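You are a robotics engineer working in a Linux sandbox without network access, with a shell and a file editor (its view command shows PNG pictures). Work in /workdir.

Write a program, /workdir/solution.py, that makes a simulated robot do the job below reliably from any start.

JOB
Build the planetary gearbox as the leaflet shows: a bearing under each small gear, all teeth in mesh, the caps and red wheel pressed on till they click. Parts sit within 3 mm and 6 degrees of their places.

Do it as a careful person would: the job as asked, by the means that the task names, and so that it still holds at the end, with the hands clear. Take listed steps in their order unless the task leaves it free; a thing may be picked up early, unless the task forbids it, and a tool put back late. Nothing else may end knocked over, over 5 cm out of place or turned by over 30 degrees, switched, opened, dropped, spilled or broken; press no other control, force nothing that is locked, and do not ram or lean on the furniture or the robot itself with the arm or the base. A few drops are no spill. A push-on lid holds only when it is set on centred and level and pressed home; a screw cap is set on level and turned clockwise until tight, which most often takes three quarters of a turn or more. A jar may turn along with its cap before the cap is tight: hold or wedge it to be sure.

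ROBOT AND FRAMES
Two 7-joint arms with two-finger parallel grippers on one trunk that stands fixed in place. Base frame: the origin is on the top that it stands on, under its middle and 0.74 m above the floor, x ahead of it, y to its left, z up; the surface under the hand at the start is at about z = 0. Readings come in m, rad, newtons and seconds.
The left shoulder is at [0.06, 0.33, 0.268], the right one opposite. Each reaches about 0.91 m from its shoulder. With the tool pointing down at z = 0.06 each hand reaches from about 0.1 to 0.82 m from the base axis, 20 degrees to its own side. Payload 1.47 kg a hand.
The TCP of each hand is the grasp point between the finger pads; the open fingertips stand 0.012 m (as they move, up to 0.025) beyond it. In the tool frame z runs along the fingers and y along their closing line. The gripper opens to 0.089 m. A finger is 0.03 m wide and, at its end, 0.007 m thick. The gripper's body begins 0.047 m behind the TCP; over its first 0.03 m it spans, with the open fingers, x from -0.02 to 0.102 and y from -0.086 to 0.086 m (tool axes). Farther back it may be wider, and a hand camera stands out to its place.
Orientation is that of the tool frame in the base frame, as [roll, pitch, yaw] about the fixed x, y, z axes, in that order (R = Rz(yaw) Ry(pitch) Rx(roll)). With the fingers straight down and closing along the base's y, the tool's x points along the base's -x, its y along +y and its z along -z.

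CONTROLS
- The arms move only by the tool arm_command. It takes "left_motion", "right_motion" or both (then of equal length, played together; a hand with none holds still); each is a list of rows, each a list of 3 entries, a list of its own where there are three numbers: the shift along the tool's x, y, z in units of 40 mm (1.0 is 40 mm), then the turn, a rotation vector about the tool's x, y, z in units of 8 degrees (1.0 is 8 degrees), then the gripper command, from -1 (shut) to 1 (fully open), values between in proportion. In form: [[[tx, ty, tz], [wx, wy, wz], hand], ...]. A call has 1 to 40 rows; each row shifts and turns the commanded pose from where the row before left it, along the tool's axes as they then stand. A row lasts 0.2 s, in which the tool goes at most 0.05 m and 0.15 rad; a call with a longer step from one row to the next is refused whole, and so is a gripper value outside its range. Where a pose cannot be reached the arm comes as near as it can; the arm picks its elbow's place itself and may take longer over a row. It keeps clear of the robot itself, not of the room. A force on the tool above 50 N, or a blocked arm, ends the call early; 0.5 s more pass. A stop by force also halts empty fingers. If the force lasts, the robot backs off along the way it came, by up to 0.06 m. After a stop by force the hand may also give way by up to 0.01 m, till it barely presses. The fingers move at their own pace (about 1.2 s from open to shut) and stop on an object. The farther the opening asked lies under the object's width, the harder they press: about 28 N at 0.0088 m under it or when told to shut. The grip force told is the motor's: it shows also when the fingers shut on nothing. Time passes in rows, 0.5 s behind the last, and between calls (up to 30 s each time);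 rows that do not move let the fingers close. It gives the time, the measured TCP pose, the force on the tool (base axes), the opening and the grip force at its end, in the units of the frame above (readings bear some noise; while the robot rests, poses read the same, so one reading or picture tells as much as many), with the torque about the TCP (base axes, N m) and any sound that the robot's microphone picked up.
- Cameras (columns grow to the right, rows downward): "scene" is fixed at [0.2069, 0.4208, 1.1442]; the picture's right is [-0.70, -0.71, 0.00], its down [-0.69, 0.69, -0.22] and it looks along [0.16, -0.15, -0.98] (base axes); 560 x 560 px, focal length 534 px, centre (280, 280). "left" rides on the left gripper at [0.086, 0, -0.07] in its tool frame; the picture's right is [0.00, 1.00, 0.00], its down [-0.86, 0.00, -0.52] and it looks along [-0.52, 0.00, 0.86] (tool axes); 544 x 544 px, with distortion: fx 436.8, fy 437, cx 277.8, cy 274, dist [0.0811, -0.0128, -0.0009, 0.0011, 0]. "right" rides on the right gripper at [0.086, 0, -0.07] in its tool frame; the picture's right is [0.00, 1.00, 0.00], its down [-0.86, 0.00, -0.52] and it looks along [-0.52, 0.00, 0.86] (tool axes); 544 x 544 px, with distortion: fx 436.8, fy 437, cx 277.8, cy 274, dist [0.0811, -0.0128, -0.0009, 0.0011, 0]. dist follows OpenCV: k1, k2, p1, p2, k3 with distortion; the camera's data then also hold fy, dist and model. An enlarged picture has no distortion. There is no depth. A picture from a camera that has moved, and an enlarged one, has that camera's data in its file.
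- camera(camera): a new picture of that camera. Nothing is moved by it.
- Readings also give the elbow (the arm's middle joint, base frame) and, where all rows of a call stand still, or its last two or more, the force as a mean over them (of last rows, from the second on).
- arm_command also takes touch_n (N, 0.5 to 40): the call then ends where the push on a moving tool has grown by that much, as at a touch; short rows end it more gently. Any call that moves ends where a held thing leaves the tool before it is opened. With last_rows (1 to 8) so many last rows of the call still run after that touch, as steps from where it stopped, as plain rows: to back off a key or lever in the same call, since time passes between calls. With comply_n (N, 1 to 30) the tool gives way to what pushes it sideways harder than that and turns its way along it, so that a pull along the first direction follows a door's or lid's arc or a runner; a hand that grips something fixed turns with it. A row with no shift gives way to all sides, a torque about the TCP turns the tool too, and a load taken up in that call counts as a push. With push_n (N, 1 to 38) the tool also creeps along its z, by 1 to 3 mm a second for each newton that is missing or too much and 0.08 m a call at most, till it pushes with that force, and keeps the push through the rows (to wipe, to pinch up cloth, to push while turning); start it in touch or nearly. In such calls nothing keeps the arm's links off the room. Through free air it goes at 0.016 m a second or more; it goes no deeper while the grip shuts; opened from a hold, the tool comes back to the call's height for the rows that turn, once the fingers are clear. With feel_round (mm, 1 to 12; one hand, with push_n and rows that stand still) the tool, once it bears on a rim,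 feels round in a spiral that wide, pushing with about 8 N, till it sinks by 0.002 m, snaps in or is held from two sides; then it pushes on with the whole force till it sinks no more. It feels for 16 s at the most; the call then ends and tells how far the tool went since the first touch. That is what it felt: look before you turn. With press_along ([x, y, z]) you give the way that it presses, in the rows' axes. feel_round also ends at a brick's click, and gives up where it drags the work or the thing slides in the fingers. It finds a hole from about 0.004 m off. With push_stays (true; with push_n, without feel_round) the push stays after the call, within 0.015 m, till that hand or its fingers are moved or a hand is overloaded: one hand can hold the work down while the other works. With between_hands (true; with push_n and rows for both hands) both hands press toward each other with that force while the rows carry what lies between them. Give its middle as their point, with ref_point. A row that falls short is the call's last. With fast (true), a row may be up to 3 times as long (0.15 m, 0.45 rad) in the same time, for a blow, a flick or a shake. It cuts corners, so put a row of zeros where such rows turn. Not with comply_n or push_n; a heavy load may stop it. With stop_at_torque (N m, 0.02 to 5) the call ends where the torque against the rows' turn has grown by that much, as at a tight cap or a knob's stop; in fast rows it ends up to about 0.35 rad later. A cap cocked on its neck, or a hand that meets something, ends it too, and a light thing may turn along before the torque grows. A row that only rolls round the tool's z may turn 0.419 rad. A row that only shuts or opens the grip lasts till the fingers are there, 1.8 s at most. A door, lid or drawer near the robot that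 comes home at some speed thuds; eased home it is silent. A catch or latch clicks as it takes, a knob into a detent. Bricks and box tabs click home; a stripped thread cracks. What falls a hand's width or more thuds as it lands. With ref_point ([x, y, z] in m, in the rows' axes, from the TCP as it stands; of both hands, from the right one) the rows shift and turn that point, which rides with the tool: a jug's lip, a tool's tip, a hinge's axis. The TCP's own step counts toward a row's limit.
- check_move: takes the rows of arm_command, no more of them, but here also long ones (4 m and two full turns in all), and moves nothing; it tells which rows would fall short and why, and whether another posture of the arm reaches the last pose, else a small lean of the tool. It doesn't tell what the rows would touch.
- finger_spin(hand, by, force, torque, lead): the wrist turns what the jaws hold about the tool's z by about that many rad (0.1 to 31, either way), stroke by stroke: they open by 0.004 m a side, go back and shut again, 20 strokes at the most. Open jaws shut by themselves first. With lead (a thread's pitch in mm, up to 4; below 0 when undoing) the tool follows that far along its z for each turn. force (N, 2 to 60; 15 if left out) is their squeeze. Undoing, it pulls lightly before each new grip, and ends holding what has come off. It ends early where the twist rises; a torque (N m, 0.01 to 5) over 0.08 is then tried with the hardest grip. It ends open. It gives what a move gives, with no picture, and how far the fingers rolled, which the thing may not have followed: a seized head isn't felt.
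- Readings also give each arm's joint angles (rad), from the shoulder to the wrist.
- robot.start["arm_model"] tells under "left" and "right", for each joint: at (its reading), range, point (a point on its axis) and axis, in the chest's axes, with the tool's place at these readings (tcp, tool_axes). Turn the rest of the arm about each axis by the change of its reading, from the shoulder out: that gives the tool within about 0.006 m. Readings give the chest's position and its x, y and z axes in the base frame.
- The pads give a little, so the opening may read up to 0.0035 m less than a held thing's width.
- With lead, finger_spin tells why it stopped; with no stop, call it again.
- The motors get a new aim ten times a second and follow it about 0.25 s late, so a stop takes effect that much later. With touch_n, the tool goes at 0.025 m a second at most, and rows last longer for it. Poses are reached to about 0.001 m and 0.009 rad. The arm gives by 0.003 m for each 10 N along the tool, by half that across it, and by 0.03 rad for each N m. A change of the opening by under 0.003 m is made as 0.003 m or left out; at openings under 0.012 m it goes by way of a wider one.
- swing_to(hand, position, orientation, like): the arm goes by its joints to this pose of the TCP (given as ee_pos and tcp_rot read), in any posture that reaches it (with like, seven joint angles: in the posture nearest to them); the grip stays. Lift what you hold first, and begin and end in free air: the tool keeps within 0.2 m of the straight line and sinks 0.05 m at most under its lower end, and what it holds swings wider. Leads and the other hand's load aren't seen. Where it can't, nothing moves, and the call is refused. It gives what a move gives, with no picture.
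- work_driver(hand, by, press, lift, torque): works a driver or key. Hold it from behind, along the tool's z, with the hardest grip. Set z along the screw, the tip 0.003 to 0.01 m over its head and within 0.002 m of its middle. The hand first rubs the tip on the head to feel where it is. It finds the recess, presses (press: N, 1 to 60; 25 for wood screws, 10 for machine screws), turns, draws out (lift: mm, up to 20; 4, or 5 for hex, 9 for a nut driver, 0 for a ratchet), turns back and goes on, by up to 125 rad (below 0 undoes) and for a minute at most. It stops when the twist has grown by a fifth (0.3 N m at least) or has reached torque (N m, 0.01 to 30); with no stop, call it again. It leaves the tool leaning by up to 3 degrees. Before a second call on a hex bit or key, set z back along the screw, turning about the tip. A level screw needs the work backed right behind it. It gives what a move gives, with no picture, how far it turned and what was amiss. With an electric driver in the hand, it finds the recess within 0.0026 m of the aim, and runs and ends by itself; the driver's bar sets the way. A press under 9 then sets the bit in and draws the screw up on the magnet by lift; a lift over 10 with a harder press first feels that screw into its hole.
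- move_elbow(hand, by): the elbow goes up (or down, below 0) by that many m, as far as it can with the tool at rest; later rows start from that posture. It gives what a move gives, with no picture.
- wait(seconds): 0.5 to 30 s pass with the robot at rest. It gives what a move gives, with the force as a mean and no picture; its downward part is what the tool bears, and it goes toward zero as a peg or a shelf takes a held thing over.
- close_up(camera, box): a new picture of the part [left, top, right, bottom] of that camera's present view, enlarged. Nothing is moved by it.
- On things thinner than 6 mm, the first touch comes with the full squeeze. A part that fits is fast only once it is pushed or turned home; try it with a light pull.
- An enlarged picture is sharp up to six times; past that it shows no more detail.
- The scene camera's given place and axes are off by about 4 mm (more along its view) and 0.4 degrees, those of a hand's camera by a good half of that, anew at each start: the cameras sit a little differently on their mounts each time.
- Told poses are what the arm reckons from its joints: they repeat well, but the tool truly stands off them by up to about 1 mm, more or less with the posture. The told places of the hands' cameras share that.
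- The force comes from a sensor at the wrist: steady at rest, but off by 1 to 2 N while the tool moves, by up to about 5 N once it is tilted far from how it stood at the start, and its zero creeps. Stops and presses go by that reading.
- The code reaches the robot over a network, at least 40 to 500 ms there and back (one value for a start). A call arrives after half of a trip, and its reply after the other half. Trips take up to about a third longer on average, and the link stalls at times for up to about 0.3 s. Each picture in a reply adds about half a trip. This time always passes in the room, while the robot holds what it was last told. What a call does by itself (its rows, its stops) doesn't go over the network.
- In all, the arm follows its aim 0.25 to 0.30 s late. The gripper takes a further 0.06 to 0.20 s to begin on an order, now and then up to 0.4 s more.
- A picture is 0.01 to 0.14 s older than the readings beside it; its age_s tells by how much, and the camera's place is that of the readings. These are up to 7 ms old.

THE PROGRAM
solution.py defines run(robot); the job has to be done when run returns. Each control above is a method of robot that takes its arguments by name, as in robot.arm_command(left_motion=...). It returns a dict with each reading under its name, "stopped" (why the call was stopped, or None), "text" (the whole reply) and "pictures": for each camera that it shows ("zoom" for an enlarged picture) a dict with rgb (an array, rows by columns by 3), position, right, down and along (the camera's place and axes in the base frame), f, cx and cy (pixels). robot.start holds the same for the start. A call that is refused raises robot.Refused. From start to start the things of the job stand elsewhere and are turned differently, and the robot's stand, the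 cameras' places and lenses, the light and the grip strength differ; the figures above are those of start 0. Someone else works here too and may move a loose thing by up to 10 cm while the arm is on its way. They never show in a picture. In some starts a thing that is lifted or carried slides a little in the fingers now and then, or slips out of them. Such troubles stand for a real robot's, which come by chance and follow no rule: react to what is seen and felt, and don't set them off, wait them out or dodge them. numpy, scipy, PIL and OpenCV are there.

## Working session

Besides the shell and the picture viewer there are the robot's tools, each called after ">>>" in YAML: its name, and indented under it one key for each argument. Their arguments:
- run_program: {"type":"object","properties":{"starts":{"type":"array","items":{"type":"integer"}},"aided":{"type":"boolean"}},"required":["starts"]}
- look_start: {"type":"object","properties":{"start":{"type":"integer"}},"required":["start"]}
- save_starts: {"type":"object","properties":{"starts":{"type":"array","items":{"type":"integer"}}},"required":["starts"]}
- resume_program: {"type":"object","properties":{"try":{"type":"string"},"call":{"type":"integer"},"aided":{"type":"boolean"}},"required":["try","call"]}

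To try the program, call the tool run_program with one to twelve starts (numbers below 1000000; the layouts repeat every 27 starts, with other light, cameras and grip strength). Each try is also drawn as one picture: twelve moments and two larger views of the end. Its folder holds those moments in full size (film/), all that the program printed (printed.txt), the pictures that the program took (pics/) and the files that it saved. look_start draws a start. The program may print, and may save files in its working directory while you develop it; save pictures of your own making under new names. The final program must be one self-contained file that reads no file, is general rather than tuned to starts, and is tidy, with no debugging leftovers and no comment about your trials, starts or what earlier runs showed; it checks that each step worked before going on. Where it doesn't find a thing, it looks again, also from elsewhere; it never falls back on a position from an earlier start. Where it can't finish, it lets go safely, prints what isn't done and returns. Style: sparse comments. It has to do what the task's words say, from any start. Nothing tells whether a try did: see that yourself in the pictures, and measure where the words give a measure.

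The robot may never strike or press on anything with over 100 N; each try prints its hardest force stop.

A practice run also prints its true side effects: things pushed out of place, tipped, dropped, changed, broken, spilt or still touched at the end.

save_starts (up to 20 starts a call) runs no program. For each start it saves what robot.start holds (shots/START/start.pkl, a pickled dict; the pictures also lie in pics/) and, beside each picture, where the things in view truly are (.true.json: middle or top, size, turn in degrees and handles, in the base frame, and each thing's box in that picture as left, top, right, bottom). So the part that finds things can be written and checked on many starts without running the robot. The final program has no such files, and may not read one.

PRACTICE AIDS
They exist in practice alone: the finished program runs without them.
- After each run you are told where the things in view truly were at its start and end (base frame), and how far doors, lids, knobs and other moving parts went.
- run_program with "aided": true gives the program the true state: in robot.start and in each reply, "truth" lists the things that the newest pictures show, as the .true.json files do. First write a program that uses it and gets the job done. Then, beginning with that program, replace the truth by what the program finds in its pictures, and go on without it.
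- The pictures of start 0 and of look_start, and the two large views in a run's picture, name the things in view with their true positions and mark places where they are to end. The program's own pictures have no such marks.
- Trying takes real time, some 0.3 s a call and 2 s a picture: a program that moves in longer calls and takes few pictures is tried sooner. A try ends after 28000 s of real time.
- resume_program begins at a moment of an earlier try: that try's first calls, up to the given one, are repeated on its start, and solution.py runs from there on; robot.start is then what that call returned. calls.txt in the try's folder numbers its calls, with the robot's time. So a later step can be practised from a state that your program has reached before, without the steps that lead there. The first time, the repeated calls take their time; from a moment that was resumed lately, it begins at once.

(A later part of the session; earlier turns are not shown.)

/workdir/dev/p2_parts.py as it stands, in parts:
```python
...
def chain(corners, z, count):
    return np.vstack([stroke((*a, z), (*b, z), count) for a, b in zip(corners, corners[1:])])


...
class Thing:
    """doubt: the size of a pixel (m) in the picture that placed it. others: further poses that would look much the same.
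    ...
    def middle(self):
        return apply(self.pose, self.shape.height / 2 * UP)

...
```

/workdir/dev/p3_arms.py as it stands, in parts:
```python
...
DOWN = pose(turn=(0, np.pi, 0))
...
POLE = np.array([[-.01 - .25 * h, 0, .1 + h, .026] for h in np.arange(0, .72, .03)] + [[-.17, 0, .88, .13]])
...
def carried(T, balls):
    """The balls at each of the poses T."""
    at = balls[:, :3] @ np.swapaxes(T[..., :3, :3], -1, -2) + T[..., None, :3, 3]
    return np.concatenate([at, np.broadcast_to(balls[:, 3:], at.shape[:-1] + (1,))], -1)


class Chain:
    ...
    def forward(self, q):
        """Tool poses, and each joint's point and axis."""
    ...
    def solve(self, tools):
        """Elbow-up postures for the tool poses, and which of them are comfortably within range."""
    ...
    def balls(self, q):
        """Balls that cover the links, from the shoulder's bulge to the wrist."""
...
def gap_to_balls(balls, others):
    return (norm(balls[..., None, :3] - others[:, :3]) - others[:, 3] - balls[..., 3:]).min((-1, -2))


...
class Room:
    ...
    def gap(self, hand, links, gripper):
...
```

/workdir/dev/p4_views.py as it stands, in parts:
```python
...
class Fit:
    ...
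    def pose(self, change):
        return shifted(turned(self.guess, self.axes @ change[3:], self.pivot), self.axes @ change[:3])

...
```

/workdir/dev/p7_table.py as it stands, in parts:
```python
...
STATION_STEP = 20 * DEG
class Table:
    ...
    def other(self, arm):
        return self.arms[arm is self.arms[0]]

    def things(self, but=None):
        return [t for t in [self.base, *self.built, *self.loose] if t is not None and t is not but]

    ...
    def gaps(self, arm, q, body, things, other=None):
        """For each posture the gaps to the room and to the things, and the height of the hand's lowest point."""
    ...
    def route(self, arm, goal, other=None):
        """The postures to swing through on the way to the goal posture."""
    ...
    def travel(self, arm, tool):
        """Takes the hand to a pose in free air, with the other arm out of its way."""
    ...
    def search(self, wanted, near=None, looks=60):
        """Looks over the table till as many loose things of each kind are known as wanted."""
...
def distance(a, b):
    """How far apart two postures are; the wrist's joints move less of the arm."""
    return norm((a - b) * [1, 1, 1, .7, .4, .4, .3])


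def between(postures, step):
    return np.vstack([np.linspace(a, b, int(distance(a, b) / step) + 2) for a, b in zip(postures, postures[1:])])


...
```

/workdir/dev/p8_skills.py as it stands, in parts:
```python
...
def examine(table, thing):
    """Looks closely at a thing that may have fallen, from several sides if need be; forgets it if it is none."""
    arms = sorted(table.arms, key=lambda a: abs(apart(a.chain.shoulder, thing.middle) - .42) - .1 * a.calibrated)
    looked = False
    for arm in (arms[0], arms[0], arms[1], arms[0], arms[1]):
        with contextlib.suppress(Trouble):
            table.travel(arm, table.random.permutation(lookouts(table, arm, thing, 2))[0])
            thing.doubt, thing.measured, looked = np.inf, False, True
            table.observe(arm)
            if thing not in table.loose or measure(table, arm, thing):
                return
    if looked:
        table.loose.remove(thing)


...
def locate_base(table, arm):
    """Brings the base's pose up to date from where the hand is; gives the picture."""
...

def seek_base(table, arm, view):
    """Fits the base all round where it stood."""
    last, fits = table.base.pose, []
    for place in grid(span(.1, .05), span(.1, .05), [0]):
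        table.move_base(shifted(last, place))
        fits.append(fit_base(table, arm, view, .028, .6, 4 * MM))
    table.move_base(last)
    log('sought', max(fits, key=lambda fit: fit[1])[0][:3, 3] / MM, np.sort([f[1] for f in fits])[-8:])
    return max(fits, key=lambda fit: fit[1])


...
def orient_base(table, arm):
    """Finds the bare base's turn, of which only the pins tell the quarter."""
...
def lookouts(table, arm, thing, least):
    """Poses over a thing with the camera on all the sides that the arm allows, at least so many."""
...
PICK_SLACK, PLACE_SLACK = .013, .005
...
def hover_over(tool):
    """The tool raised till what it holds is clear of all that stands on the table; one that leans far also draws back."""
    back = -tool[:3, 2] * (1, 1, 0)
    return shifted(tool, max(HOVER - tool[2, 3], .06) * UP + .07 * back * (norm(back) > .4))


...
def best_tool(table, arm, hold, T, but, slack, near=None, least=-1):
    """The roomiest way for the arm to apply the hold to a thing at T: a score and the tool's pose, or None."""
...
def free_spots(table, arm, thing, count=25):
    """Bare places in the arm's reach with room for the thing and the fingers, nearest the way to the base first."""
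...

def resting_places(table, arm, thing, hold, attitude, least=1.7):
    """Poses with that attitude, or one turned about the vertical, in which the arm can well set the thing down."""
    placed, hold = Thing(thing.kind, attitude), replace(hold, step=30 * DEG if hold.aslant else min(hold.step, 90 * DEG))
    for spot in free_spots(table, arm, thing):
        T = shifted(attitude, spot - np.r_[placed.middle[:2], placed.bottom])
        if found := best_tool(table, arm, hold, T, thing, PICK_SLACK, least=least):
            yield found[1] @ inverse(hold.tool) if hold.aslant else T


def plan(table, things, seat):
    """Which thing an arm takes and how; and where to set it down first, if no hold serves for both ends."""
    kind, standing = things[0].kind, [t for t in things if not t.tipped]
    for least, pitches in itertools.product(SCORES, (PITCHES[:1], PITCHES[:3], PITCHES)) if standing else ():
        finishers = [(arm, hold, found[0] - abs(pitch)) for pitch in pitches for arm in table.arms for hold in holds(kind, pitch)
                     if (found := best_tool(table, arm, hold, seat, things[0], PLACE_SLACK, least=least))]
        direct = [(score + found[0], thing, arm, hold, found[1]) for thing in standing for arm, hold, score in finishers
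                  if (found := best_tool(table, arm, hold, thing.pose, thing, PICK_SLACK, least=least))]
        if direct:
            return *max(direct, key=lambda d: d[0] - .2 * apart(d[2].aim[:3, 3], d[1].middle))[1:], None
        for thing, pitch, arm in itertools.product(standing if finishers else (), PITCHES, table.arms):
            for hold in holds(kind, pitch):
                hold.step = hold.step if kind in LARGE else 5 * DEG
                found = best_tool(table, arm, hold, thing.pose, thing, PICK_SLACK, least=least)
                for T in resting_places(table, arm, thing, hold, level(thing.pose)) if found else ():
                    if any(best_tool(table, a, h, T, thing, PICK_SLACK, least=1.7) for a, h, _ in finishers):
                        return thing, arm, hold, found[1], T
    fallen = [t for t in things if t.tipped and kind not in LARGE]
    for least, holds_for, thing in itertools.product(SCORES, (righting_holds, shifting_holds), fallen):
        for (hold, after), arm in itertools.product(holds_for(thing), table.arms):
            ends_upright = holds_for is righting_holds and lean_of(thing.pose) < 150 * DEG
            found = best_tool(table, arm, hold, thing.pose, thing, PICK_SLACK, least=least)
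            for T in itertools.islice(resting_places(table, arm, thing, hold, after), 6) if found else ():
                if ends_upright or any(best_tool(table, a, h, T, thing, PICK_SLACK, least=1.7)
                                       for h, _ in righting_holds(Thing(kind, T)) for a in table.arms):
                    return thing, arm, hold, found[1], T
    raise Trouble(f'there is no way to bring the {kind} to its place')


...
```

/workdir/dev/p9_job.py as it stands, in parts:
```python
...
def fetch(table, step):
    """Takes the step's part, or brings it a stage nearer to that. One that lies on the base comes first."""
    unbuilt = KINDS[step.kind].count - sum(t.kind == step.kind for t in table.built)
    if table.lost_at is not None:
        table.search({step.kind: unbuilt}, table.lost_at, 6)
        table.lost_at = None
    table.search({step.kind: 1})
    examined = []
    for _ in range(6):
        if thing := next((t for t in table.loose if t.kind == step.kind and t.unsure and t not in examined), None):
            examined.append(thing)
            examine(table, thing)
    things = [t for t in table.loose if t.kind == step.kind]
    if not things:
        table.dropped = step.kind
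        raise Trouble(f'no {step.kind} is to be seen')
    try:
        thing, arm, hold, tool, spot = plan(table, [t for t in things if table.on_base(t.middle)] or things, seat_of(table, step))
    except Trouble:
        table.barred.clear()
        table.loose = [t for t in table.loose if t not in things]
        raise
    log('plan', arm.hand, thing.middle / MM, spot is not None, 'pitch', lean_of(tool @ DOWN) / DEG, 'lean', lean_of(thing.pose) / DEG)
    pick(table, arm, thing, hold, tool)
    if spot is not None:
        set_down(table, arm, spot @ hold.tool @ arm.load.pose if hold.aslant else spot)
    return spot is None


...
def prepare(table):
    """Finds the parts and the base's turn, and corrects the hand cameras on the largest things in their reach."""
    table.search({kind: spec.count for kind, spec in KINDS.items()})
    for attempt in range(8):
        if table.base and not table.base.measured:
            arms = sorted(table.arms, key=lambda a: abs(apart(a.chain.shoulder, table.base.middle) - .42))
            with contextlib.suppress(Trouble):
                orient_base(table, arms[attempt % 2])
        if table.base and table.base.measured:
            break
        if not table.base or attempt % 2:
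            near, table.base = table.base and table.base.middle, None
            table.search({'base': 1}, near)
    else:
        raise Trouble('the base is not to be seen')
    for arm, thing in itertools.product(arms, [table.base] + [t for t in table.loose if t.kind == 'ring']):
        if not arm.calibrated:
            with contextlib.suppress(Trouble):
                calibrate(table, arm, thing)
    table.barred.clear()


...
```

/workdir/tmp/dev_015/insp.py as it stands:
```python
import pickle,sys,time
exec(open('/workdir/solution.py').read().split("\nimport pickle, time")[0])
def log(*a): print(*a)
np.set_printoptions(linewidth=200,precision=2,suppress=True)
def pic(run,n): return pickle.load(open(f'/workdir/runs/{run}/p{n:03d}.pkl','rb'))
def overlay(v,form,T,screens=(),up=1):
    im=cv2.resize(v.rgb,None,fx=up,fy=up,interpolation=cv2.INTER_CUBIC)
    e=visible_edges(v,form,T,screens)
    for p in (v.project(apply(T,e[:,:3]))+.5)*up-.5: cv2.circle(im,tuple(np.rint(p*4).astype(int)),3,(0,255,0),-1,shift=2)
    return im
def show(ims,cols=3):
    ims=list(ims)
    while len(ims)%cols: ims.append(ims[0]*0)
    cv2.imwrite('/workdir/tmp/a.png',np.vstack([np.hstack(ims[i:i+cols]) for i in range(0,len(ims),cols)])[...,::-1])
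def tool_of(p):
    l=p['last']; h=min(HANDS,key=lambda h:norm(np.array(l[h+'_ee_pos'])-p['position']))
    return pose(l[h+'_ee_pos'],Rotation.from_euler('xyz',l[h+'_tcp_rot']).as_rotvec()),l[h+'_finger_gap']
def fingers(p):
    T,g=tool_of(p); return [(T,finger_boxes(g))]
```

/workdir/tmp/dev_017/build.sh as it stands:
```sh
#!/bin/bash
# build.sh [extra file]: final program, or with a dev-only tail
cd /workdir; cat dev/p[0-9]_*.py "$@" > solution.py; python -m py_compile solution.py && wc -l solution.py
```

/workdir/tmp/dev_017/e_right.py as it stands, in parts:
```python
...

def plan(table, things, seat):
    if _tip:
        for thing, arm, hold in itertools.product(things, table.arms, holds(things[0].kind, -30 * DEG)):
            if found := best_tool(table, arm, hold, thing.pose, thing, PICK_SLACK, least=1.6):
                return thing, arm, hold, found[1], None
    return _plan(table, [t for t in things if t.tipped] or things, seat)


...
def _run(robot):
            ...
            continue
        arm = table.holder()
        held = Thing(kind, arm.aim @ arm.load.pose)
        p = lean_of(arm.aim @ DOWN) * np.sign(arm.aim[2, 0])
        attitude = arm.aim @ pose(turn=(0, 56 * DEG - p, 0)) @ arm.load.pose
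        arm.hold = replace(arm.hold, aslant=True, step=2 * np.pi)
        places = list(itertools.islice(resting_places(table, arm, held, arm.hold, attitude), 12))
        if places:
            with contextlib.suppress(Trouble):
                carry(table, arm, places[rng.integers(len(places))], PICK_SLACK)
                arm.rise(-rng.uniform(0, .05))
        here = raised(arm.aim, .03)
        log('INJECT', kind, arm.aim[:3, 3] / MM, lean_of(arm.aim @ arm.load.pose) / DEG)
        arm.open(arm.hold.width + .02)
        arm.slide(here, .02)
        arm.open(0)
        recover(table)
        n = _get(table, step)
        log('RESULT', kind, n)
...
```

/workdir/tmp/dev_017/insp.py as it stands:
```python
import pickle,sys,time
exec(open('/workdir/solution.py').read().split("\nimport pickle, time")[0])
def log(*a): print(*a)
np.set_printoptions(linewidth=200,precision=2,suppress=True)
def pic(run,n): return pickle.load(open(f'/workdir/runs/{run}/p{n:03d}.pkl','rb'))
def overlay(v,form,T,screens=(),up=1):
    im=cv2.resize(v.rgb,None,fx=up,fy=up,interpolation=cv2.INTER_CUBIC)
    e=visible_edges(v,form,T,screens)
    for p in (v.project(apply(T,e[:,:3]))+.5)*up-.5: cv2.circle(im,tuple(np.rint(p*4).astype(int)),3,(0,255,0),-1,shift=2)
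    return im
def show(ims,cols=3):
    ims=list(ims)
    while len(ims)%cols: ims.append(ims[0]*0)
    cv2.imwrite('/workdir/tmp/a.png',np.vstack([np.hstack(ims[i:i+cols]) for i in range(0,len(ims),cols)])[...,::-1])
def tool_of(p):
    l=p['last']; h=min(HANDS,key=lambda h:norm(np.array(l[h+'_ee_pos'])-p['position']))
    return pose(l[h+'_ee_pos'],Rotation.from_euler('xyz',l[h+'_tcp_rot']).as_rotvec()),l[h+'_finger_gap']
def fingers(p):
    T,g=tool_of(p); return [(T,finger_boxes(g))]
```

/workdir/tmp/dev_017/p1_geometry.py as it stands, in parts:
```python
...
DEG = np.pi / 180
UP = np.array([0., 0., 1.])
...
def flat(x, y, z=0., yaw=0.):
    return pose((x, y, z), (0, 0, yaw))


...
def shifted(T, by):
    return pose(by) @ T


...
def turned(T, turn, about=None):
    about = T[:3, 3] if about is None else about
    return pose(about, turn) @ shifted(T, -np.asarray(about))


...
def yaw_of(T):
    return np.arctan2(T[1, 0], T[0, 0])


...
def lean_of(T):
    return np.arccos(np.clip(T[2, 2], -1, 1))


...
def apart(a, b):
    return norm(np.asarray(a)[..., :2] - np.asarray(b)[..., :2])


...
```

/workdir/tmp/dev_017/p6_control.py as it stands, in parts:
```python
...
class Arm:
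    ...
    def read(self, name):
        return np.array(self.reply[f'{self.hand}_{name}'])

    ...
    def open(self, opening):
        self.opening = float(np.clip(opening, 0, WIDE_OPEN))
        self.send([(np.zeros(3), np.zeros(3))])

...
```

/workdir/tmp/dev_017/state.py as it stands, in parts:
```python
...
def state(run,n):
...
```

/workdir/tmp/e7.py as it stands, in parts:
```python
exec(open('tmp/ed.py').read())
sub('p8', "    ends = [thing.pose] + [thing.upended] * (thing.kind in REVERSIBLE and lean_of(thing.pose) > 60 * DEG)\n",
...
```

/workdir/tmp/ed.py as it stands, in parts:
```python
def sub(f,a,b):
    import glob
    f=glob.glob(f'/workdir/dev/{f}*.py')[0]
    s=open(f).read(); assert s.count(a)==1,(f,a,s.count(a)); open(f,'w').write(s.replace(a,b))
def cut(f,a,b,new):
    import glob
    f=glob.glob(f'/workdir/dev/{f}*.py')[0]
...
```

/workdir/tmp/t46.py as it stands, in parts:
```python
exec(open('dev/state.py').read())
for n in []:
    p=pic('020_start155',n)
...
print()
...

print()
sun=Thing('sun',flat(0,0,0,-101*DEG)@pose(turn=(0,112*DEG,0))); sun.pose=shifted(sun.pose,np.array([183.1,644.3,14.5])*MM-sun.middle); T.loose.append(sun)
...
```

```bash
cd /workdir && export OMP_NUM_THREADS=1 OPENBLAS_NUM_THREADS=1 && cp -r dev tmp/dev_020 && cat > tmp/e8.py <<'EOF'
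exec(open('tmp/ed.py').read())
cut('p8', 'def resting_places(', 'def plan(', '''def resting_places(table, arm, thing, hold, attitude, least=1.7):
    """Poses with that attitude, or one turned about the vertical, in which the arm can well set the thing down."""
    hold = replace(hold, step=2 * np.pi if hold.aslant else min(hold.step, 90 * DEG))
    for spot, turn in itertools.product(free_spots(table, arm, thing), np.arange(12 if hold.aslant else 1) * 150 * DEG):
        placed = Thing(thing.kind, turned(attitude, turn * UP))
        T = shifted(placed.pose, spot - np.r_[placed.middle[:2], placed.bottom])
        if best_tool(table, arm, hold, T, thing, PICK_SLACK, least=least):
            yield T


''')
sub('p8', "itertools.islice(resting_places(table, arm, thing, hold, after), 6)", "itertools.islice(resting_places(table, arm, thing, hold, after), 30)")
sub('p7', '''    def things(self, but=None):''', '''    def arms_for(self, thing):
        """The arms, the better placed one first."""
        return sorted(self.arms, key=lambda a: abs(apart(a.chain.shoulder, thing.middle) - .42) - .1 * a.calibrated)

    def things(self, but=None):''')
sub('p8', '''    arms = sorted(table.arms, key=lambda a: abs(apart(a.chain.shoulder, thing.middle) - .42) - .1 * a.calibrated)
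    looked = False
''', '''    arms, looked = table.arms_for(thing), False
''')
sub('p8', '''def seek_base(''', '''def check_base(table):
    for arm in table.arms_for(table.base):
        with contextlib.suppress(Trouble):
            table.travel(arm, lookouts(table, arm, table.base, 1)[0])
            return locate_base(table, arm)


def seek_base(''')
sub('p9', '''            arms = sorted(table.arms, key=lambda a: abs(apart(a.chain.shoulder, table.base.middle) - .42))
            with contextlib.suppress(Trouble):
                orient_base(table, arms[attempt % 2])
''', '''            with contextlib.suppress(Trouble):
                orient_base(table, table.arms_for(table.base)[attempt % 2])
''')
sub('p9', "itertools.product(arms, [table.base]", "itertools.product(table.arms_for(table.base), [table.base]")
sub('p9', '''    if table.lost_at is not None:
        table.search(''', '''    if table.barred:
        check_base(table)
    if table.lost_at is not None:
        table.search(''')
EOF
python tmp/e8.py && dev/build.sh dev/e_log.py dev/e_right.py && cat >> tmp/t46.py <<'EOF'
t=time.time(); r=plan(T,[sun],T.base.pose); print(time.time()-t, r[1].hand, lean_of(r[3]@DOWN)/DEG, Thing('sun',r[4]).middle, yaw_of(r[4][:,2:])/DEG)
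sun.pose=r[4]
t=time.time(); r=plan(T,[sun],T.base.pose); print(time.time()-t, r[1].hand, lean_of(r[3]@DOWN)/DEG, Thing('sun',r[4]).middle, lean_of(r[4])/DEG)
EOF
python tmp/t46.py | tail -2; grep -h "TROUBLE" runs/020_*/log.txt | sed 's/.*TROUBLE//' | sort | uniq -c | sort -rn
```

```text
2270 solution.py
0.07456040382385254 left 0.0 [0.36 0.41 0.01] -101.0
0.02598118782043457 left 37.99999999999999 [0.36 0.41 0.03] 17.999999999999968
     72  can't multiply sequence by non-int of type 'numpy.bool'
     22  the right arm finds no free way
     15  there is no way to bring the sun to its place
      8  the fingers met something above the cap
      5  what looked like a cap is none
      2  there is no way to bring the cap to its place
      2  the sun has slipped out
      1  there is no room to take the wheel
      1  the wheel lies otherwise than it seemed
      1  the planet has slipped out
      1  the left arm would meet the robot
      1  the cap lies otherwise than it seemed
      1  the cap has slipped out
      1  the bearing has slipped out
```

```bash
cd /workdir && grep -c "no free way" runs/020_*/log.txt; grep -v "^BUG\|^  \|^TypeE\|^Trace" runs/020_start158/log.txt | awk '/---- sun 0/{f=1} /---- spacer/{if(f)exit} f' | cut -c1-150 | head -50; grep -B4 -A2 "no way to bring the cap" runs/020_*/log.txt | cut -c1-190
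```

```text
runs/020_start131/log.txt:28
runs/020_start134/log.txt:29
runs/020_start136/log.txt:0
runs/020_start140/log.txt:0
runs/020_start155/log.txt:3
runs/020_start158/log.txt:32
[288 580s p74] ---- sun 0
[288 580s p74] plan left [596.17,-99.09,25.00] False pitch 30.00 lean 0.00
[294 590s p76] measured sun [599.48,-97.20,25.63] axis 151.32 lean 0.11 n 1 q 0.97
[297 598s p76] closed 22.70 [0.21,-0.24,-0.59] [-0.50,-0.90,-1.30]
[300 608s p76] INJECT sun [660.05,121.99,117.20] 86.00
[303 611s p76] LOST sun [660.10,122.10,146.80]
[303 611s p76] ---- sun 0
[308 617s p79] measured sun [629.32,111.12,14.91] axis -52.87 lean 112.12 n 1 q 0.92
[308 617s p79] TROUBLE there is no way to bring the sun to its place
[308 617s p79] ---- sun 1
[329 660s p88] measured sun [629.43,111.31,15.13] axis -52.83 lean 112.18 n 2 q 0.89
[329 660s p88] TROUBLE there is no way to bring the sun to its place
[329 660s p88] ---- sun 2
[341 692s p92] measured sun [629.32,111.24,14.83] axis -52.88 lean 112.12 n 1 q 0.93
[341 692s p92] TROUBLE there is no way to bring the sun to its place
[341 692s p92] ---- sun 3
[353 721s p98] measured sun [629.70,110.91,15.82] axis -52.91 lean 113.90 n 3 q 0.75
[353 721s p98] plan left [629.53,111.25,14.97] True pitch 0.00 lean 113.90
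[357 735s p100] measured sun [629.60,110.95,16.24] axis -52.83 lean 113.57 n 1 q 0.79
[360 743s p100] closed 40.90 [-0.04,-1.06,1.60] [0.00,-1.20,2.30]
[363 748s p101] in hand [0.47,0.69,0.31] [-1.73,1.86,-0.89] ray -0.01 q 0.87
[365 755s p101] set down -0.74 drop -0.00 lean 112.04
[368 759s p101] ---- sun 4
[371 761s p103] measured sun [590.42,217.43,14.21] axis -19.75 lean 113.00 n 2 q 0.79
[371 761s p103] plan left [590.62,217.43,14.66] True pitch 30.00 lean 113.00
[375 770s p105] measured sun [589.99,217.50,15.00] axis -19.74 lean 112.01 n 1 q 0.92
[378 779s p105] closed 40.30 [-0.68,0.57,0.32] [1.00,0.50,-0.70]
[381 786s p106] in hand [1.08,-0.32,-0.75] [-1.21,0.63,-0.36] ray -1.27 q 0.80
[383 793s p106] set down 1.16 drop 0.60 lean 26.37
[386 798s p106] ---- sun 5
[389 803s p108] measured sun [572.20,287.33,25.02] axis -156.33 lean 0.10 n 1 q 0.93
[389 803s p108] plan left [572.20,287.33,25.02] False pitch 0.10 lean 0.10
[393 807s p110] measured sun [572.47,287.29,25.28] axis -147.65 lean 0.11 n 1 q 0.95
[396 816s p110] closed 21.30 [-0.35,-0.17,-0.72] [1.20,-0.50,-0.70]
[397 818s p110] RESULT sun 5
[399 819s p111] in hand [-0.25,0.41,0.22] [0.08,-0.22,0.26] ray 0.34 q 0.87
[401 826s p111] set down 0.18 drop 0.00 lean 0.00
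runs/020_start131/log.txt-[193 389s p51] INJECT cap [652.31,171.93,119.29] 86.00
runs/020_start131/log.txt-[196 393s p51] LOST cap [652.30,172.60,149.20]
runs/020_start131/log.txt-[196 393s p51] ---- cap 0
runs/020_start131/log.txt-[201 399s p54] measured cap [552.17,149.62,9.50] axis 41.01 lean 86.22 n 29 q 0.84
runs/020_start131/log.txt:[201 399s p54] TROUBLE there is no way to bring the cap to its place
runs/020_start131/log.txt-[201 399s p54] ---- cap 1
runs/020_start131/log.txt-[210 428s p57] measured cap [69.60,57.81,8.86] axis 120.55 lean 0.23 n 1 q 0.94
--
runs/020_start131/log.txt-[374 794s p102] in hand [1.08,-0.32,-1.62] [0.03,1.38,0.24] ray -1.94 q 0.89
runs/020_start131/log.txt-[376 801s p102] set down 0.12 drop 12.58 lean 24.91
runs/020_start131/log.txt-[379 806s p102] ---- cap 2
runs/020_start131/log.txt-[384 814s p105] measured cap [273.18,-115.78,8.47] axis 176.03 lean 0.20 n 1 q 0.96
runs/020_start131/log.txt:[384 814s p105] TROUBLE there is no way to bring the cap to its place
runs/020_start131/log.txt-[384 814s p105] ---- cap 3
runs/020_start131/log.txt-[397 841s p108] measured cap [101.62,215.70,9.93] axis 88.97 lean 90.18 n 29 q 0.87
```

```bash
cd /workdir && for s in 131 134 158; do grep -v "^BUG\|^  \|^TypeE\|^Trace" runs/020_start$s/log.txt | grep -B6 -A12 -m1 "no free way" | cut -c1-150; echo; done
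```

```text
[458 974s p122] closed 17.60 [0.03,0.00,0.17] [-0.20,-0.10,0.30]
[459 977s p122] RESULT cap 5
[461 978s p123] in hand [-0.10,0.00,0.39] [0.22,0.08,-0.00] ray 0.36 q 0.85
[463 985s p123] set down 0.08 drop 0.00 lean 0.00
[466 990s p123] ---- wheel 0
[466 990s p123] plan right [-56.12,-121.36,9.00] False pitch 30.00 lean 0.00
[467 992s p123] travel: the right arm finds no free way
[467 992s p123] travel: the right arm finds no free way
[467 992s p123] travel: the right arm finds no free way
[467 992s p123] TROUBLE the right arm finds no free way
[467 992s p123] ---- wheel 1
[467 992s p123] plan right [-56.12,-121.36,9.00] False pitch 30.00 lean 0.00
[468 995s p123] travel: the right arm finds no free way
[468 995s p123] travel: the right arm finds no free way
[468 995s p123] travel: the right arm finds no free way
[468 995s p123] TROUBLE the right arm finds no free way
[468 995s p123] ---- wheel 2
[468 995s p123] plan right [-56.12,-121.36,9.00] True pitch 30.00 lean 0.00
[469 998s p123] travel: the right arm finds no free way

[146 302s p42] closed 17.60 [0.93,0.08,-0.17] [0.20,-0.20,0.70]
[147 305s p42] RESULT cap 1
[149 306s p43] in hand [-0.90,0.23,0.67] [0.01,-0.22,-0.00] ray 1.11 q 0.93
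[151 312s p43] set down 0.20 drop 0.00 lean 0.00
[154 317s p43] ---- wheel 0
[154 317s p43] plan right [-86.45,-59.99,9.00] True pitch 30.00 lean 0.00
[155 320s p43] travel: the right arm finds no free way
[156 324s p43] travel: the right arm finds no free way
[156 324s p43] travel: the right arm finds no free way
[156 324s p43] TROUBLE the right arm finds no free way
[156 324s p43] ---- wheel 1
[156 324s p43] plan right [-86.45,-59.99,9.00] True pitch 30.00 lean 0.00
[157 329s p43] travel: the right arm finds no free way
[157 329s p43] travel: the right arm finds no free way
[157 329s p43] travel: the right arm finds no free way
[157 329s p43] TROUBLE the right arm finds no free way
[157 329s p43] ---- wheel 2
[157 329s p43] plan right [-86.45,-59.99,9.00] True pitch 38.00 lean 0.00
[158 336s p43] travel: the right arm finds no free way

[175 337s p50] closed 17.60 [0.48,0.48,0.08] [0.10,-0.30,-0.60]
[176 339s p50] RESULT cap 1
[178 341s p51] in hand [-0.08,-0.36,0.73] [0.27,3.23,-0.00] ray 0.58 q 0.90
[180 347s p51] set down 0.54 drop 0.00 lean 0.00
[183 352s p51] ---- wheel 0
[183 352s p51] plan right [-60.76,-120.72,9.00] False pitch 30.00 lean 0.00
[184 353s p51] travel: the right arm finds no free way
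[184 353s p51] travel: the right arm finds no free way
[184 353s p51] travel: the right arm finds no free way
[184 353s p51] TROUBLE the right arm finds no free way
[184 353s p51] ---- wheel 1
[184 353s p51] plan right [-60.76,-120.72,9.00] False pitch 30.00 lean 0.00
[185 359s p51] travel: the right arm finds no free way
[185 359s p51] travel: the right arm finds no free way
[185 359s p51] travel: the right arm finds no free way
[185 359s p51] TROUBLE the right arm finds no free way
[185 359s p51] ---- wheel 2
[185 359s p51] plan right [-60.76,-120.72,9.00] False pitch 30.00 lean 0.00
[186 365s p51] travel: the right arm finds no free way
```

```bash
cd /workdir && for s in 131 134 158; do grep -v "^BUG\|^  \|^TypeE\|^Trace\|travel:" runs/020_start$s/log.txt | awk '/---- wheel 0/{f=1} /INJECT wheel/{if(f)exit} f' | grep -v "\-\-\-\-" | cut -c1-130; echo; done; cat dev/p3_arms.py
```

```text
[466 990s p123] plan right [-56.12,-121.36,9.00] False pitch 30.00 lean 0.00
[467 992s p123] TROUBLE the right arm finds no free way
[467 992s p123] plan right [-56.12,-121.36,9.00] False pitch 30.00 lean 0.00
[468 995s p123] TROUBLE the right arm finds no free way
[468 995s p123] plan right [-56.12,-121.36,9.00] True pitch 30.00 lean 0.00
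[469 998s p123] TROUBLE the right arm finds no free way
[469 998s p123] plan right [-56.12,-121.36,9.00] True pitch 30.00 lean 0.00
[470 1002s p123] TROUBLE the right arm finds no free way
[470 1002s p123] plan right [-56.12,-121.36,9.00] True pitch 30.00 lean 0.00
[471 1006s p123] TROUBLE the right arm finds no free way
[471 1006s p123] plan right [-56.12,-121.36,9.00] True pitch 30.00 lean 0.00
[472 1010s p123] TROUBLE the right arm finds no free way
[472 1010s p123] plan right [-56.12,-121.36,9.00] True pitch 38.00 lean 0.00
[473 1014s p123] TROUBLE the right arm finds no free way
[473 1014s p123] plan left [-56.12,-121.36,9.00] True pitch 38.00 lean 0.00
[478 1022s p125] hole 0.16
[478 1022s p125] measured wheel [-59.32,-120.98,9.33] axis -56.29 lean 0.16 n 1 q 0.97
[481 1029s p125] closed 33.60 [0.32,0.15,-0.54] [0.10,-0.40,0.20]
[485 1037s p126] in hand [0.74,-0.10,-0.17] [-0.06,-0.09,-0.10] ray -0.61 q 0.94
[487 1044s p126] set down 0.31 drop 0.00 lean 0.00
[490 1049s p126] plan left [212.09,167.02,9.00] False pitch 30.00 lean 0.00
[494 1051s p128] hole 0.15
[494 1051s p128] measured wheel [211.85,167.41,9.39] axis -91.90 lean 0.21 n 1 q 0.99
[497 1058s p128] closed 33.20 [-0.00,-0.39,0.31] [-0.50,-0.50,0.80]

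[154 317s p43] plan right [-86.45,-59.99,9.00] True pitch 30.00 lean 0.00
[156 324s p43] TROUBLE the right arm finds no free way
[156 324s p43] plan right [-86.45,-59.99,9.00] True pitch 30.00 lean 0.00
[157 329s p43] TROUBLE the right arm finds no free way
[157 329s p43] plan right [-86.45,-59.99,9.00] True pitch 38.00 lean 0.00
[158 336s p43] TROUBLE the right arm finds no free way
[158 336s p43] plan right [-86.45,-59.99,9.00] True pitch 38.00 lean 0.00
[159 342s p43] TROUBLE the right arm finds no free way
[159 342s p43] plan right [-86.45,-59.99,9.00] True pitch 45.00 lean 0.00
[160 348s p43] TROUBLE the right arm finds no free way
[160 348s p43] plan left [-86.45,-59.99,9.00] True pitch 55.00 lean 0.00
[165 366s p43] REFUSED left [2.43,-0.34,0.01,2.05,0.00,1.43,2.40] [2.37,0.65,0.00,1.60,-0.55,1.71,2.62] [0.35,-0.99,0.00,2.73,0.00
[166 368s p43] REFUSED left [2.35,0.16,0.06,1.82,-0.28,1.57,2.52] [2.37,0.65,0.00,1.60,-0.55,1.71,2.62] [0.35,-0.99,0.00,2.73,0.00
[167 369s p43] REFUSED left [2.35,0.41,0.04,1.71,-0.42,1.65,2.57] [2.37,0.65,0.00,1.60,-0.55,1.71,2.62] [0.35,-0.99,0.00,2.73,0.00
[167 369s p43] REFUSED left [2.35,0.41,0.04,1.71,-0.42,1.65,2.57] [2.36,0.53,0.02,1.65,-0.48,1.68,2.60] [0.35,-0.99,0.00,2.73,0.00
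[168 370s p43] REFUSED left [2.35,0.47,0.04,1.68,-0.45,1.66,2.58] [2.36,0.53,0.02,1.65,-0.48,1.68,2.60] [0.35,-0.99,0.00,2.73,0.00
[168 370s p43] TROUBLE the left arm would meet the robot
[168 370s p43] plan right [-86.45,-59.99,9.00] True pitch 15.00 lean 0.00
[172 390s p43] TROUBLE the right arm finds no free way
[172 390s p43] plan right [-86.45,-59.99,9.00] True pitch 30.00 lean 0.00
[173 399s p43] TROUBLE the right arm finds no free way
[173 399s p43] plan left [-86.45,-59.99,9.00] True pitch 38.00 lean 0.00
[180 419s p45] hole 0.15
[180 419s p45] measured wheel [-86.45,-57.98,9.56] axis -179.05 lean 0.09 n 1 q 0.96
[183 427s p45] closed 34.10 [0.22,-0.01,0.64] [-1.20,0.10,0.50]
[187 438s p46] in hand [-1.31,0.02,-0.33] [0.08,-0.88,-0.08] ray 0.74 q 0.94
[189 446s p46] set down 0.30 drop 0.00 lean 0.00
[192 451s p46] plan left [-106.47,185.34,9.00] False pitch 30.00 lean 0.00
[206 477s p48] hole 0.10
[206 477s p48] measured wheel [-106.20,185.46,9.28] axis 139.36 lean 0.14 n 1 q 1.00
[209 484s p48] closed 33.70 [-0.10,-0.66,0.62] [-0.80,1.00,0.70]

[183 352s p51] plan right [-60.76,-120.72,9.00] False pitch 30.00 lean 0.00
[184 353s p51] TROUBLE the right arm finds no free way
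[184 353s p51] plan right [-60.76,-120.72,9.00] False pitch 30.00 lean 0.00
[185 359s p51] TROUBLE the right arm finds no free way
[185 359s p51] plan right [-60.76,-120.72,9.00] False pitch 30.00 lean 0.00
[186 365s p51] TROUBLE the right arm finds no free way
[186 365s p51] plan right [-60.76,-120.72,9.00] True pitch 30.00 lean 0.00
[187 372s p51] TROUBLE the right arm finds no free way
[187 372s p51] plan right [-60.76,-120.72,9.00] True pitch 30.00 lean 0.00
[188 378s p51] TROUBLE the right arm finds no free way
[188 378s p51] plan right [-60.76,-120.72,9.00] True pitch 30.00 lean 0.00
[189 385s p51] TROUBLE the right arm finds no free way
[189 385s p51] plan right [-60.76,-120.72,9.00] True pitch 30.00 lean 0.00
[190 391s p51] TROUBLE the right arm finds no free way
[190 391s p51] plan right [-60.76,-120.72,9.00] True pitch 30.00 lean 0.00
[191 398s p51] TROUBLE the right arm finds no free way
[191 398s p51] plan left [-60.76,-120.72,9.00] True pitch 38.00 lean 0.00
[196 410s p53] hole 0.17
[196 410s p53] measured wheel [-58.55,-122.55,9.78] axis 38.58 lean 0.21 n 1 q 0.90
[199 417s p53] closed 33.60 [0.52,-0.16,0.12] [1.50,0.30,-0.20]
[203 424s p54] in hand [-1.17,-0.05,0.19] [0.10,-0.28,-0.17] ray 0.99 q 0.93
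[205 433s p54] set down -0.06 drop 0.00 lean 0.00
[208 437s p54] plan left [205.02,177.00,9.00] False pitch 30.00 lean 0.00
[212 441s p56] hole 0.12
[212 441s p56] measured wheel [205.78,177.90,9.21] axis 124.20 lean 0.05 n 1 q 1.00
[215 448s p56] closed 33.60 [0.45,0.48,0.39] [0.20,0.70,-0.20]
[216 451s p56] REFUSED left [0.72,-0.14,0.03,2.51,0.04,1.29,0.05] [1.56,0.23,0.00,2.30,-1.32,1.01,2.41] [0.02,0.14,-0.02,1.59,0.00



# ---------------------------------------------------------------- the robot's shape and reach

WIDE_OPEN = .0889
DOWN = pose(turn=(0, np.pi, 0))
MAST = np.array([drum(50, 0, 40), drum(42, 40, 85)] + [drum(34, 80, 105, (x, 0)) for x in span(.056, .028)])
POLE = np.array([[-.01 - .25 * h, 0, .1 + h, .026] for h in np.arange(0, .72, .03)] + [[-.17, 0, .88, .13]])


def tip_reach(gap):
    """How far the fingertips stand beyond the TCP."""
    return np.sqrt(.055 ** 2 - (gap / 2 - .009) ** 2) - .0297


def tool_at(tips, yaw, pitch=0., gap=0.):
    """The tool's pose with its fingertips' middle at tips and its camera side toward yaw."""
    return pose(tips, yaw * UP) @ pose(turn=(np.pi, 0, 0)) @ pose(turn=(0, pitch, 0)) @ pose(-tip_reach(gap) * UP)


def finger_boxes(gap):
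    tip, y = tip_reach(gap), gap / 2
    return np.array([[(-.016, y, tip - .06), (.016, y + .015, tip)], [(-.016, -y - .015, tip - .06), (.016, -y, tip)]])


def gripper_balls(gap):
    """Rows of x, y, z, radius in the tool frame."""
    tip, y = tip_reach(gap), gap / 2
    across = span(.012, .004)
    finger = [(x, y + .0035, tip - h, .0036) for x in across for h in (.0036, .008)]
    finger += [(x, y + .007, tip - h, .0074) for x in span(.009, .0045) for h in np.arange(.015, .05, .007)]
    knuckle = np.array([0, .061 + .36 * (gap - .02), -.045 - .36 * (gap - .02), .011])
    finger += list(np.linspace((0, y + .01, tip - .05, .014), knuckle - (0, .008, 0, 0), 5))
    body = [(0, y, z, r) for y in (.012, .03) for z, r in ((-.073, .031), (-.1, .034), (-.135, .038))]
    half = np.array(finger + body)
    rest = [(.093, 0, -.084, .023), (.068, 0, -.105, .011), (.05, 0, -.117, .011), (-.042, 0, -.094, .022),
            (-.042, 0, -.112, .022), (0, 0, -.175, .05)]
    return np.vstack([half, half * [1, -1, 1, 1], rest])


GRIPPER_HULL = [(0, 0, -.02, .06), (0, 0, -.1, .075), (.085, 0, -.085, .035), (0, 0, -.175, .05)]


def shape_balls(form):
    """Small balls on the outside of a shape."""
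    rims = [rim(max(r / MM - 2, .1), z / MM, (x, y, 0), max(int(r / MM), 1))[:, :3]
            for x, y, r, low, high, _ in form.drums for z in (low + .002, high - .002)]
    points = np.vstack(rims)
    return np.c_[points, np.full(len(points), .002)]


def carried(T, balls):
    """The balls at each of the poses T."""
    at = balls[:, :3] @ np.swapaxes(T[..., :3, :3], -1, -2) + T[..., None, :3, 3]
    return np.concatenate([at, np.broadcast_to(balls[:, 3:], at.shape[:-1] + (1,))], -1)


class Chain:
    """One arm's kinematics, for many postures at once."""

    def __init__(self, start, hand):
        model = start['arm_model'][hand]
        chest = pose(start['chest position'])
        chest[:3, :3] = np.transpose(start['chest axes'])
        self.zero, self.limits = np.array(model['at']), np.array(model['range'])
        self.points, self.axes = apply(chest, model['point']), unit(np.array(model['axis']) @ chest[:3, :3].T)
        self.tool = chest @ pose(model['tcp'], turn_of(np.transpose(model['tool_axes'])))
        self.signs = np.where(np.arange(7) % 2, 1, np.sign(self.axes[0, 2]))
        self.shoulder = self.points[0]

    def forward(self, q):
        """Tool poses, and each joint's point and axis."""
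        T = np.tile(np.eye(4), (len(q), 1, 1))
        points, axes = [], []
        for point, axis, angle in zip(self.points, self.axes, (q - self.zero).T):
            points.append(T[:, :3, :3] @ point + T[:, :3, 3])
            axes.append(T[:, :3, :3] @ axis)
            joint = np.tile(np.eye(4), (len(q), 1, 1))
            joint[:, :3, :3] = Rotation.from_rotvec(angle[:, None] * axis).as_matrix()
            joint[:, :3, 3] = point - joint[:, :3, :3] @ point
            T = T @ joint
        return T @ self.tool, np.stack(points, 1), np.stack(axes, 1)

    def solve(self, tools):
        """Elbow-up postures for the tool poses, and which of them are comfortably within range."""
        tools = np.asarray(tools)
        out = tools[:, :3, 3] - .247 * tools[:, :3, 2] - self.shoulder
        azimuth = np.arctan2(out[:, 1], out[:, 0])
        q = np.tile([0, 0, 0, 2.1, 0, 1.2, 0], (len(tools), 1))
        q[:, 0], q[:, 6] = azimuth, wrap(azimuth - np.arctan2(tools[:, 1, 0], tools[:, 0, 0]))
        q *= self.signs
        for _ in range(18):
            T, points, axes = self.forward(q)
            error = np.c_[tools[:, :3, 3] - T[:, :3, 3], turn_of(tools[:, :3, :3] @ np.swapaxes(T[:, :3, :3], 1, 2))]
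            J = np.concatenate([np.cross(axes, T[:, None, :3, 3] - points), axes], -1)
            J[:, 2] = 0
            step = (J @ np.linalg.solve(np.swapaxes(J, 1, 2) @ J + 2e-5 * np.eye(6), error[..., None]))[..., 0]
            q += step / np.maximum(abs(step).max(1, keepdims=True) / .4, 1)
        q[:, 6] = wrap(q[:, 6])
        return q, (norm(error) < 3e-4) & self.comfortable(q)

    def comfortable(self, q):
        room = np.minimum(q - self.limits[:, 0], self.limits[:, 1] - q)
        return (room > [.1, .1, 0, .015, .1, .1, .2]).all(1) & (q[:, 3] > .62) & (q[:, 5] > .25)

    def balls(self, q):
        """Balls that cover the links, from the shoulder's bulge to the wrist."""
        _, p, a = self.forward(q)
        foot = lambda point, i: p[:, i] + a[:, i] * ((point - p[:, i]) * a[:, i]).sum(-1, keepdims=True)
        corners = [p[:, 1], p[:, 2], p[:, 3], foot(p[:, 3], 4), p[:, 5], foot(p[:, 5], 6), p[:, 6],
                   p[:, 1] + .06 * self.signs[0] * a[:, 1]]
        links = ((0, 7, 1, .095), (0, 1, 5, .075), (1, 2, 1, .085), (2, 3, 1, .07), (3, 4, 7, .06), (4, 5, 2, .055),
                 (5, 6, 2, .047))
        return np.stack([np.c_[corners[i] + s * (corners[j] - corners[i]), np.full(len(q), r)]
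                         for i, j, n, r in links for s in np.arange(1, n + 1) / n], 1)

    def around(self, radius, height, azimuth, turn, pitch=0.):
        """A tool pose by its place round the shoulder; turn is that of the camera's side from outward."""
        return tool_at(self.shoulder * (1, 1, 0) + radius * heading(azimuth) + height * UP, azimuth + turn, pitch)

    def column(self):
        return np.array([drum(66, 0, 14, self.shoulder), drum(53, 0, 200, self.shoulder), drum(75, 170, 330, self.shoulder),
                         drum(26, 0, 55, self.shoulder - (.085, 0, 0))])


def gap_to_drums(balls, drums):
    """For each pose, the least distance of its balls to the drums."""
    r = apart(balls[..., None, :], drums)
    side = np.maximum(r - drums[:, 2], np.where(drums[:, 5] > 0, drums[:, 5] - r, -1))
    rise = np.maximum(balls[..., 2:3] - drums[:, 4], drums[:, 3] - balls[..., 2:3])
    distance = np.hypot(side.clip(0), rise.clip(0)) + np.maximum(side, rise).clip(None, 0)
    return (distance.min(-1) - balls[..., 3]).min(-1)


def gap_to_balls(balls, others):
    return (norm(balls[..., None, :3] - others[:, :3]) - others[:, 3] - balls[..., 3:]).min((-1, -2))


def gap_to_things(balls, things):
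    least = np.full(len(balls), 1.)
    for thing in things:
        near = norm(balls[..., :3] - thing.middle) - balls[..., 3] < thing.size + .03
        poses, which = near.any(1), near.any(0)
        if poses.any():
            local = balls[poses][:, which]
            local = np.concatenate([apply(inverse(thing.pose), local[..., :3]), local[..., 3:]], -1)
            least[poses] = np.minimum(least[poses], gap_to_drums(local, thing.shape.drums))
    return least


LEAFLET_LEAN = 60 * DEG


class Room:
    """What stands fixed. The leaflet's frame has x toward the wall behind it, which bears a shelf, and y to its left."""

    def __init__(self, leaflet, chains):
        self.leaflet, self.chains = leaflet, chains
        self.drums = np.vstack([MAST] + [c.column() for c in chains.values()])

    def local(self, points):
        return apply(inverse(self.leaflet), points)

    def gap_to_leaflet(self, points):
        x, y, z = np.moveaxis(self.local(points), -1, 0)
        out = np.stack([abs(y) - .215, z * np.cos(LEAFLET_LEAN) - x * np.sin(LEAFLET_LEAN) - .004, z - .265, x - .21], -1)
        return norm(out.clip(0)) + out.max(-1).clip(None, 0)

    def gap(self, hand, links, gripper):
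        links = links[:, 1:]
        balls = np.concatenate([links, gripper], 1)
        x, y, z = np.moveaxis(self.local(balls[..., :3]), -1, 0)
        walls = np.min([.27 - .12 * abs(y) - x, 1.02 - abs(y), np.maximum(-.05 - x, .74 - z)], 0)
        fixed = np.minimum(self.gap_to_leaflet(balls[..., :3]), walls) - balls[..., 3]
        others = np.vstack([MAST] + [c.column() for h, c in self.chains.items() if h != hand])
        robot = np.min([gap_to_drums(links[:, :-4], others), gap_to_drums(balls[:, links.shape[1] - 4:], self.drums),
                        gap_to_balls(balls, POLE)], 0)
        return np.min([fixed.min(1), robot + .003, (links[..., 2] - links[..., 3]).min(1)], 0)

    def on_table(self, points, margin=0.):
        x, y, _ = np.moveaxis(self.local(points), -1, 0)
        return (x > -.62 - margin) & (x < .2) & (abs(y) < .72 + margin)

    def in_sight(self, eye, points, balls):
        """Which points no leaflet, column, mast or link (balls) hides from the eye."""
        balls = np.vstack([balls, POLE])
        way = eye - points
        share = np.clip(((balls[:, :3] - points[:, None]) * way[:, None]).sum(-1) / (way * way).sum(-1)[:, None], 0, 1)
        free = (norm(points[:, None] + share[..., None] * way[:, None] - balls[:, :3]) > balls[:, 3]).all(1)
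        steps = np.minimum(np.arange(0, .28, .02)[:, None, None] / way[:, 2:], 1)
        free &= (self.gap_to_leaflet(points + steps * way) > .006).all(0)
        return free & ~behind_drums(points + MM * UP, eye, self.drums)grep: warning: stray \ before -
grep: warning: stray \ before -
grep: warning: stray \ before -
grep: warning: stray \ before -
grep: warning: stray \ before -
grep: warning: stray \ before -
grep: warning: stray \ before -
grep: warning: stray \ before -
grep: warning: stray \ before -
```

```bash
cd /workdir && export OMP_NUM_THREADS=1 OPENBLAS_NUM_THREADS=1 && ls runs/020_start131/t*.pkl runs/020_start134/t*.pkl | tr '\n' ' '; cat > tmp/t47.py <<'EOF'
exec(open('dev/state.py').read())
T=state('020_start131',467)
T.barred=[]
w=[t for t in T.loose if t.kind=='wheel']
thing,arm,hold,tool,spot=plan(T,w,T.base.pose@flat(0,0,.052))
(g,),_=arm.chain.solve([hover_over(tool)])
print(arm.hand,'goal',g,'now',arm.joints,'other',T.other(arm).joints)
st=T.stations[arm.hand]
for a in np.unique(np.round(st[:,0]/STATION_STEP)): print(int(a),(np.round(st[:,0]/STATION_STEP)==a).sum(),end=' | ')
print()
body=arm.body()
def gp(q):
    room,near,low=T.gaps(arm,q,body,T.things()); return room,near,low
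print('goal gaps',gp(g[None]))
for a in np.arange(g[0],0,-np.sign(g[0])*.15):
    q=g.copy(); q[0]=a; r=gp(q[None]); links=arm.chain.balls(q[None]); gr=carried(arm.chain.forward(q[None])[0],body)
    print(round(a,2),np.round(np.ravel(r)*1000), 'room only', np.round(T.room.gap(arm.hand,links,gr)*1000), 'pole',np.round(gap_to_balls(np.concatenate([links[:,1:],gr],1),POLE)*1000))
d=distance(st,g); o=np.argsort(d)[:8]
for i in o:
    r=gp(between([g,st[i]],.06)); print(st[i],round(d[i],2),np.round(np.min(r,1)*1000), np.round(r[0][-1]*1000))
try: print(T.route(arm,g))
except Trouble as e: print(e)
EOF
python tmp/t47.py
```

```text
runs/020_start131/t100.pkl runs/020_start131/t178.pkl runs/020_start131/t201.pkl runs/020_start131/t239.pkl runs/020_start131/t263.pkl runs/020_start131/t282.pkl runs/020_start131/t384.pkl runs/020_start131/t467.pkl runs/020_start131/t468.pkl runs/020_start131/t469.pkl runs/020_start131/t470.pkl runs/020_start131/t471.pkl runs/020_start131/t472.pkl runs/020_start131/t473.pkl runs/020_start131/t514.pkl runs/020_start131/t576.pkl runs/020_start134/t100.pkl runs/020_start134/t156.pkl runs/020_start134/t157.pkl runs/020_start134/t158.pkl runs/020_start134/t159.pkl runs/020_start134/t160.pkl runs/020_start134/t168.pkl runs/020_start134/t172.pkl runs/020_start134/t173.pkl right goal [ 2.52 -0.28  0.    2.67 -0.4   1.16  2.58] now [ 0.    0.14 -0.    1.6   0.    1.4  -1.2 ] other [ 0.96  0.35  0.03  1.9  -0.01  0.89 -0.05]
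0 16 | 1 25 | 2 20 | 3 15 | 4 8 | 5 8 | 7 20 | 8 24 | 
goal gaps (array([0.03]), array([1.]), array([0.1]))
2.52 [  31. 1000.  103.] room only [31.] pole [73.]
2.37 [  21. 1000.  103.] room only [21.] pole [34.]
2.22 [ -11. 1000.  103.] room only [-11.] pole [-14.]
2.07 [ -24. 1000.  103.] room only [-24.] pole [-27.]
1.92 [ -50. 1000.  103.] room only [-50.] pole [-53.]
1.77 [ -26. 1000.  103.] room only [-26.] pole [-29.]
1.62 [ -5.  87. 103.] room only [-5.] pole [16.]
1.47 [ -5.  93. 103.] room only [-5.] pole [64.]
1.32 [  -4. 1000.  103.] room only [-4.] pole [111.]
1.17 [  -0. 1000.  103.] room only [-0.] pole [158.]
1.02 [   5. 1000.  103.] room only [5.] pole [200.]
0.87 [  12. 1000.  103.] room only [12.] pole [236.]
0.72 [  20. 1000.  103.] room only [20.] pole [257.]
0.57 [  -5. 1000.  103.] room only [-5.] pole [255.]
0.42 [ -42. 1000.  103.] room only [-42.] pole [253.]
0.27 [ -74. 1000.  103.] room only [-74.] pole [250.]
0.12 [ -67. 1000.  103.] room only [-67.] pole [248.]
[ 2.44 -0.25  0.    2.43 -0.    0.96  2.4 ] 0.27 [  30. 1000.  103.] 31.0
[ 2.79 -0.25  0.    2.43 -0.    0.96  2.4 ] 0.37 [  31. 1000.  103.] 42.0
[ 2.44 -0.25  0.    2.43 -0.    0.96  1.2 ] 0.49 [  30. 1000.  103.] 31.0
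[ 2.79 -0.25  0.    2.43 -0.    0.96  1.2 ] 0.55 [  31. 1000.  103.] 42.0
[ 2.79 -0.33  0.    2.04 -0.    1.43  2.4 ] 0.56 [  31. 1000.  103.] 31.0
[ 2.79 -0.33  0.    2.04 -0.    1.43  1.2 ] 0.69 [  31. 1000.  103.] 31.0
[ 2.44  0.21  0.    1.91 -0.    1.02  2.4 ] 0.74 [  31. 1000.  103.] 60.0
[ 2.79  0.21  0.    1.91 -0.    1.02  2.4 ] 0.79 [  31. 1000.  103.] 60.0
the right arm finds no free way
```

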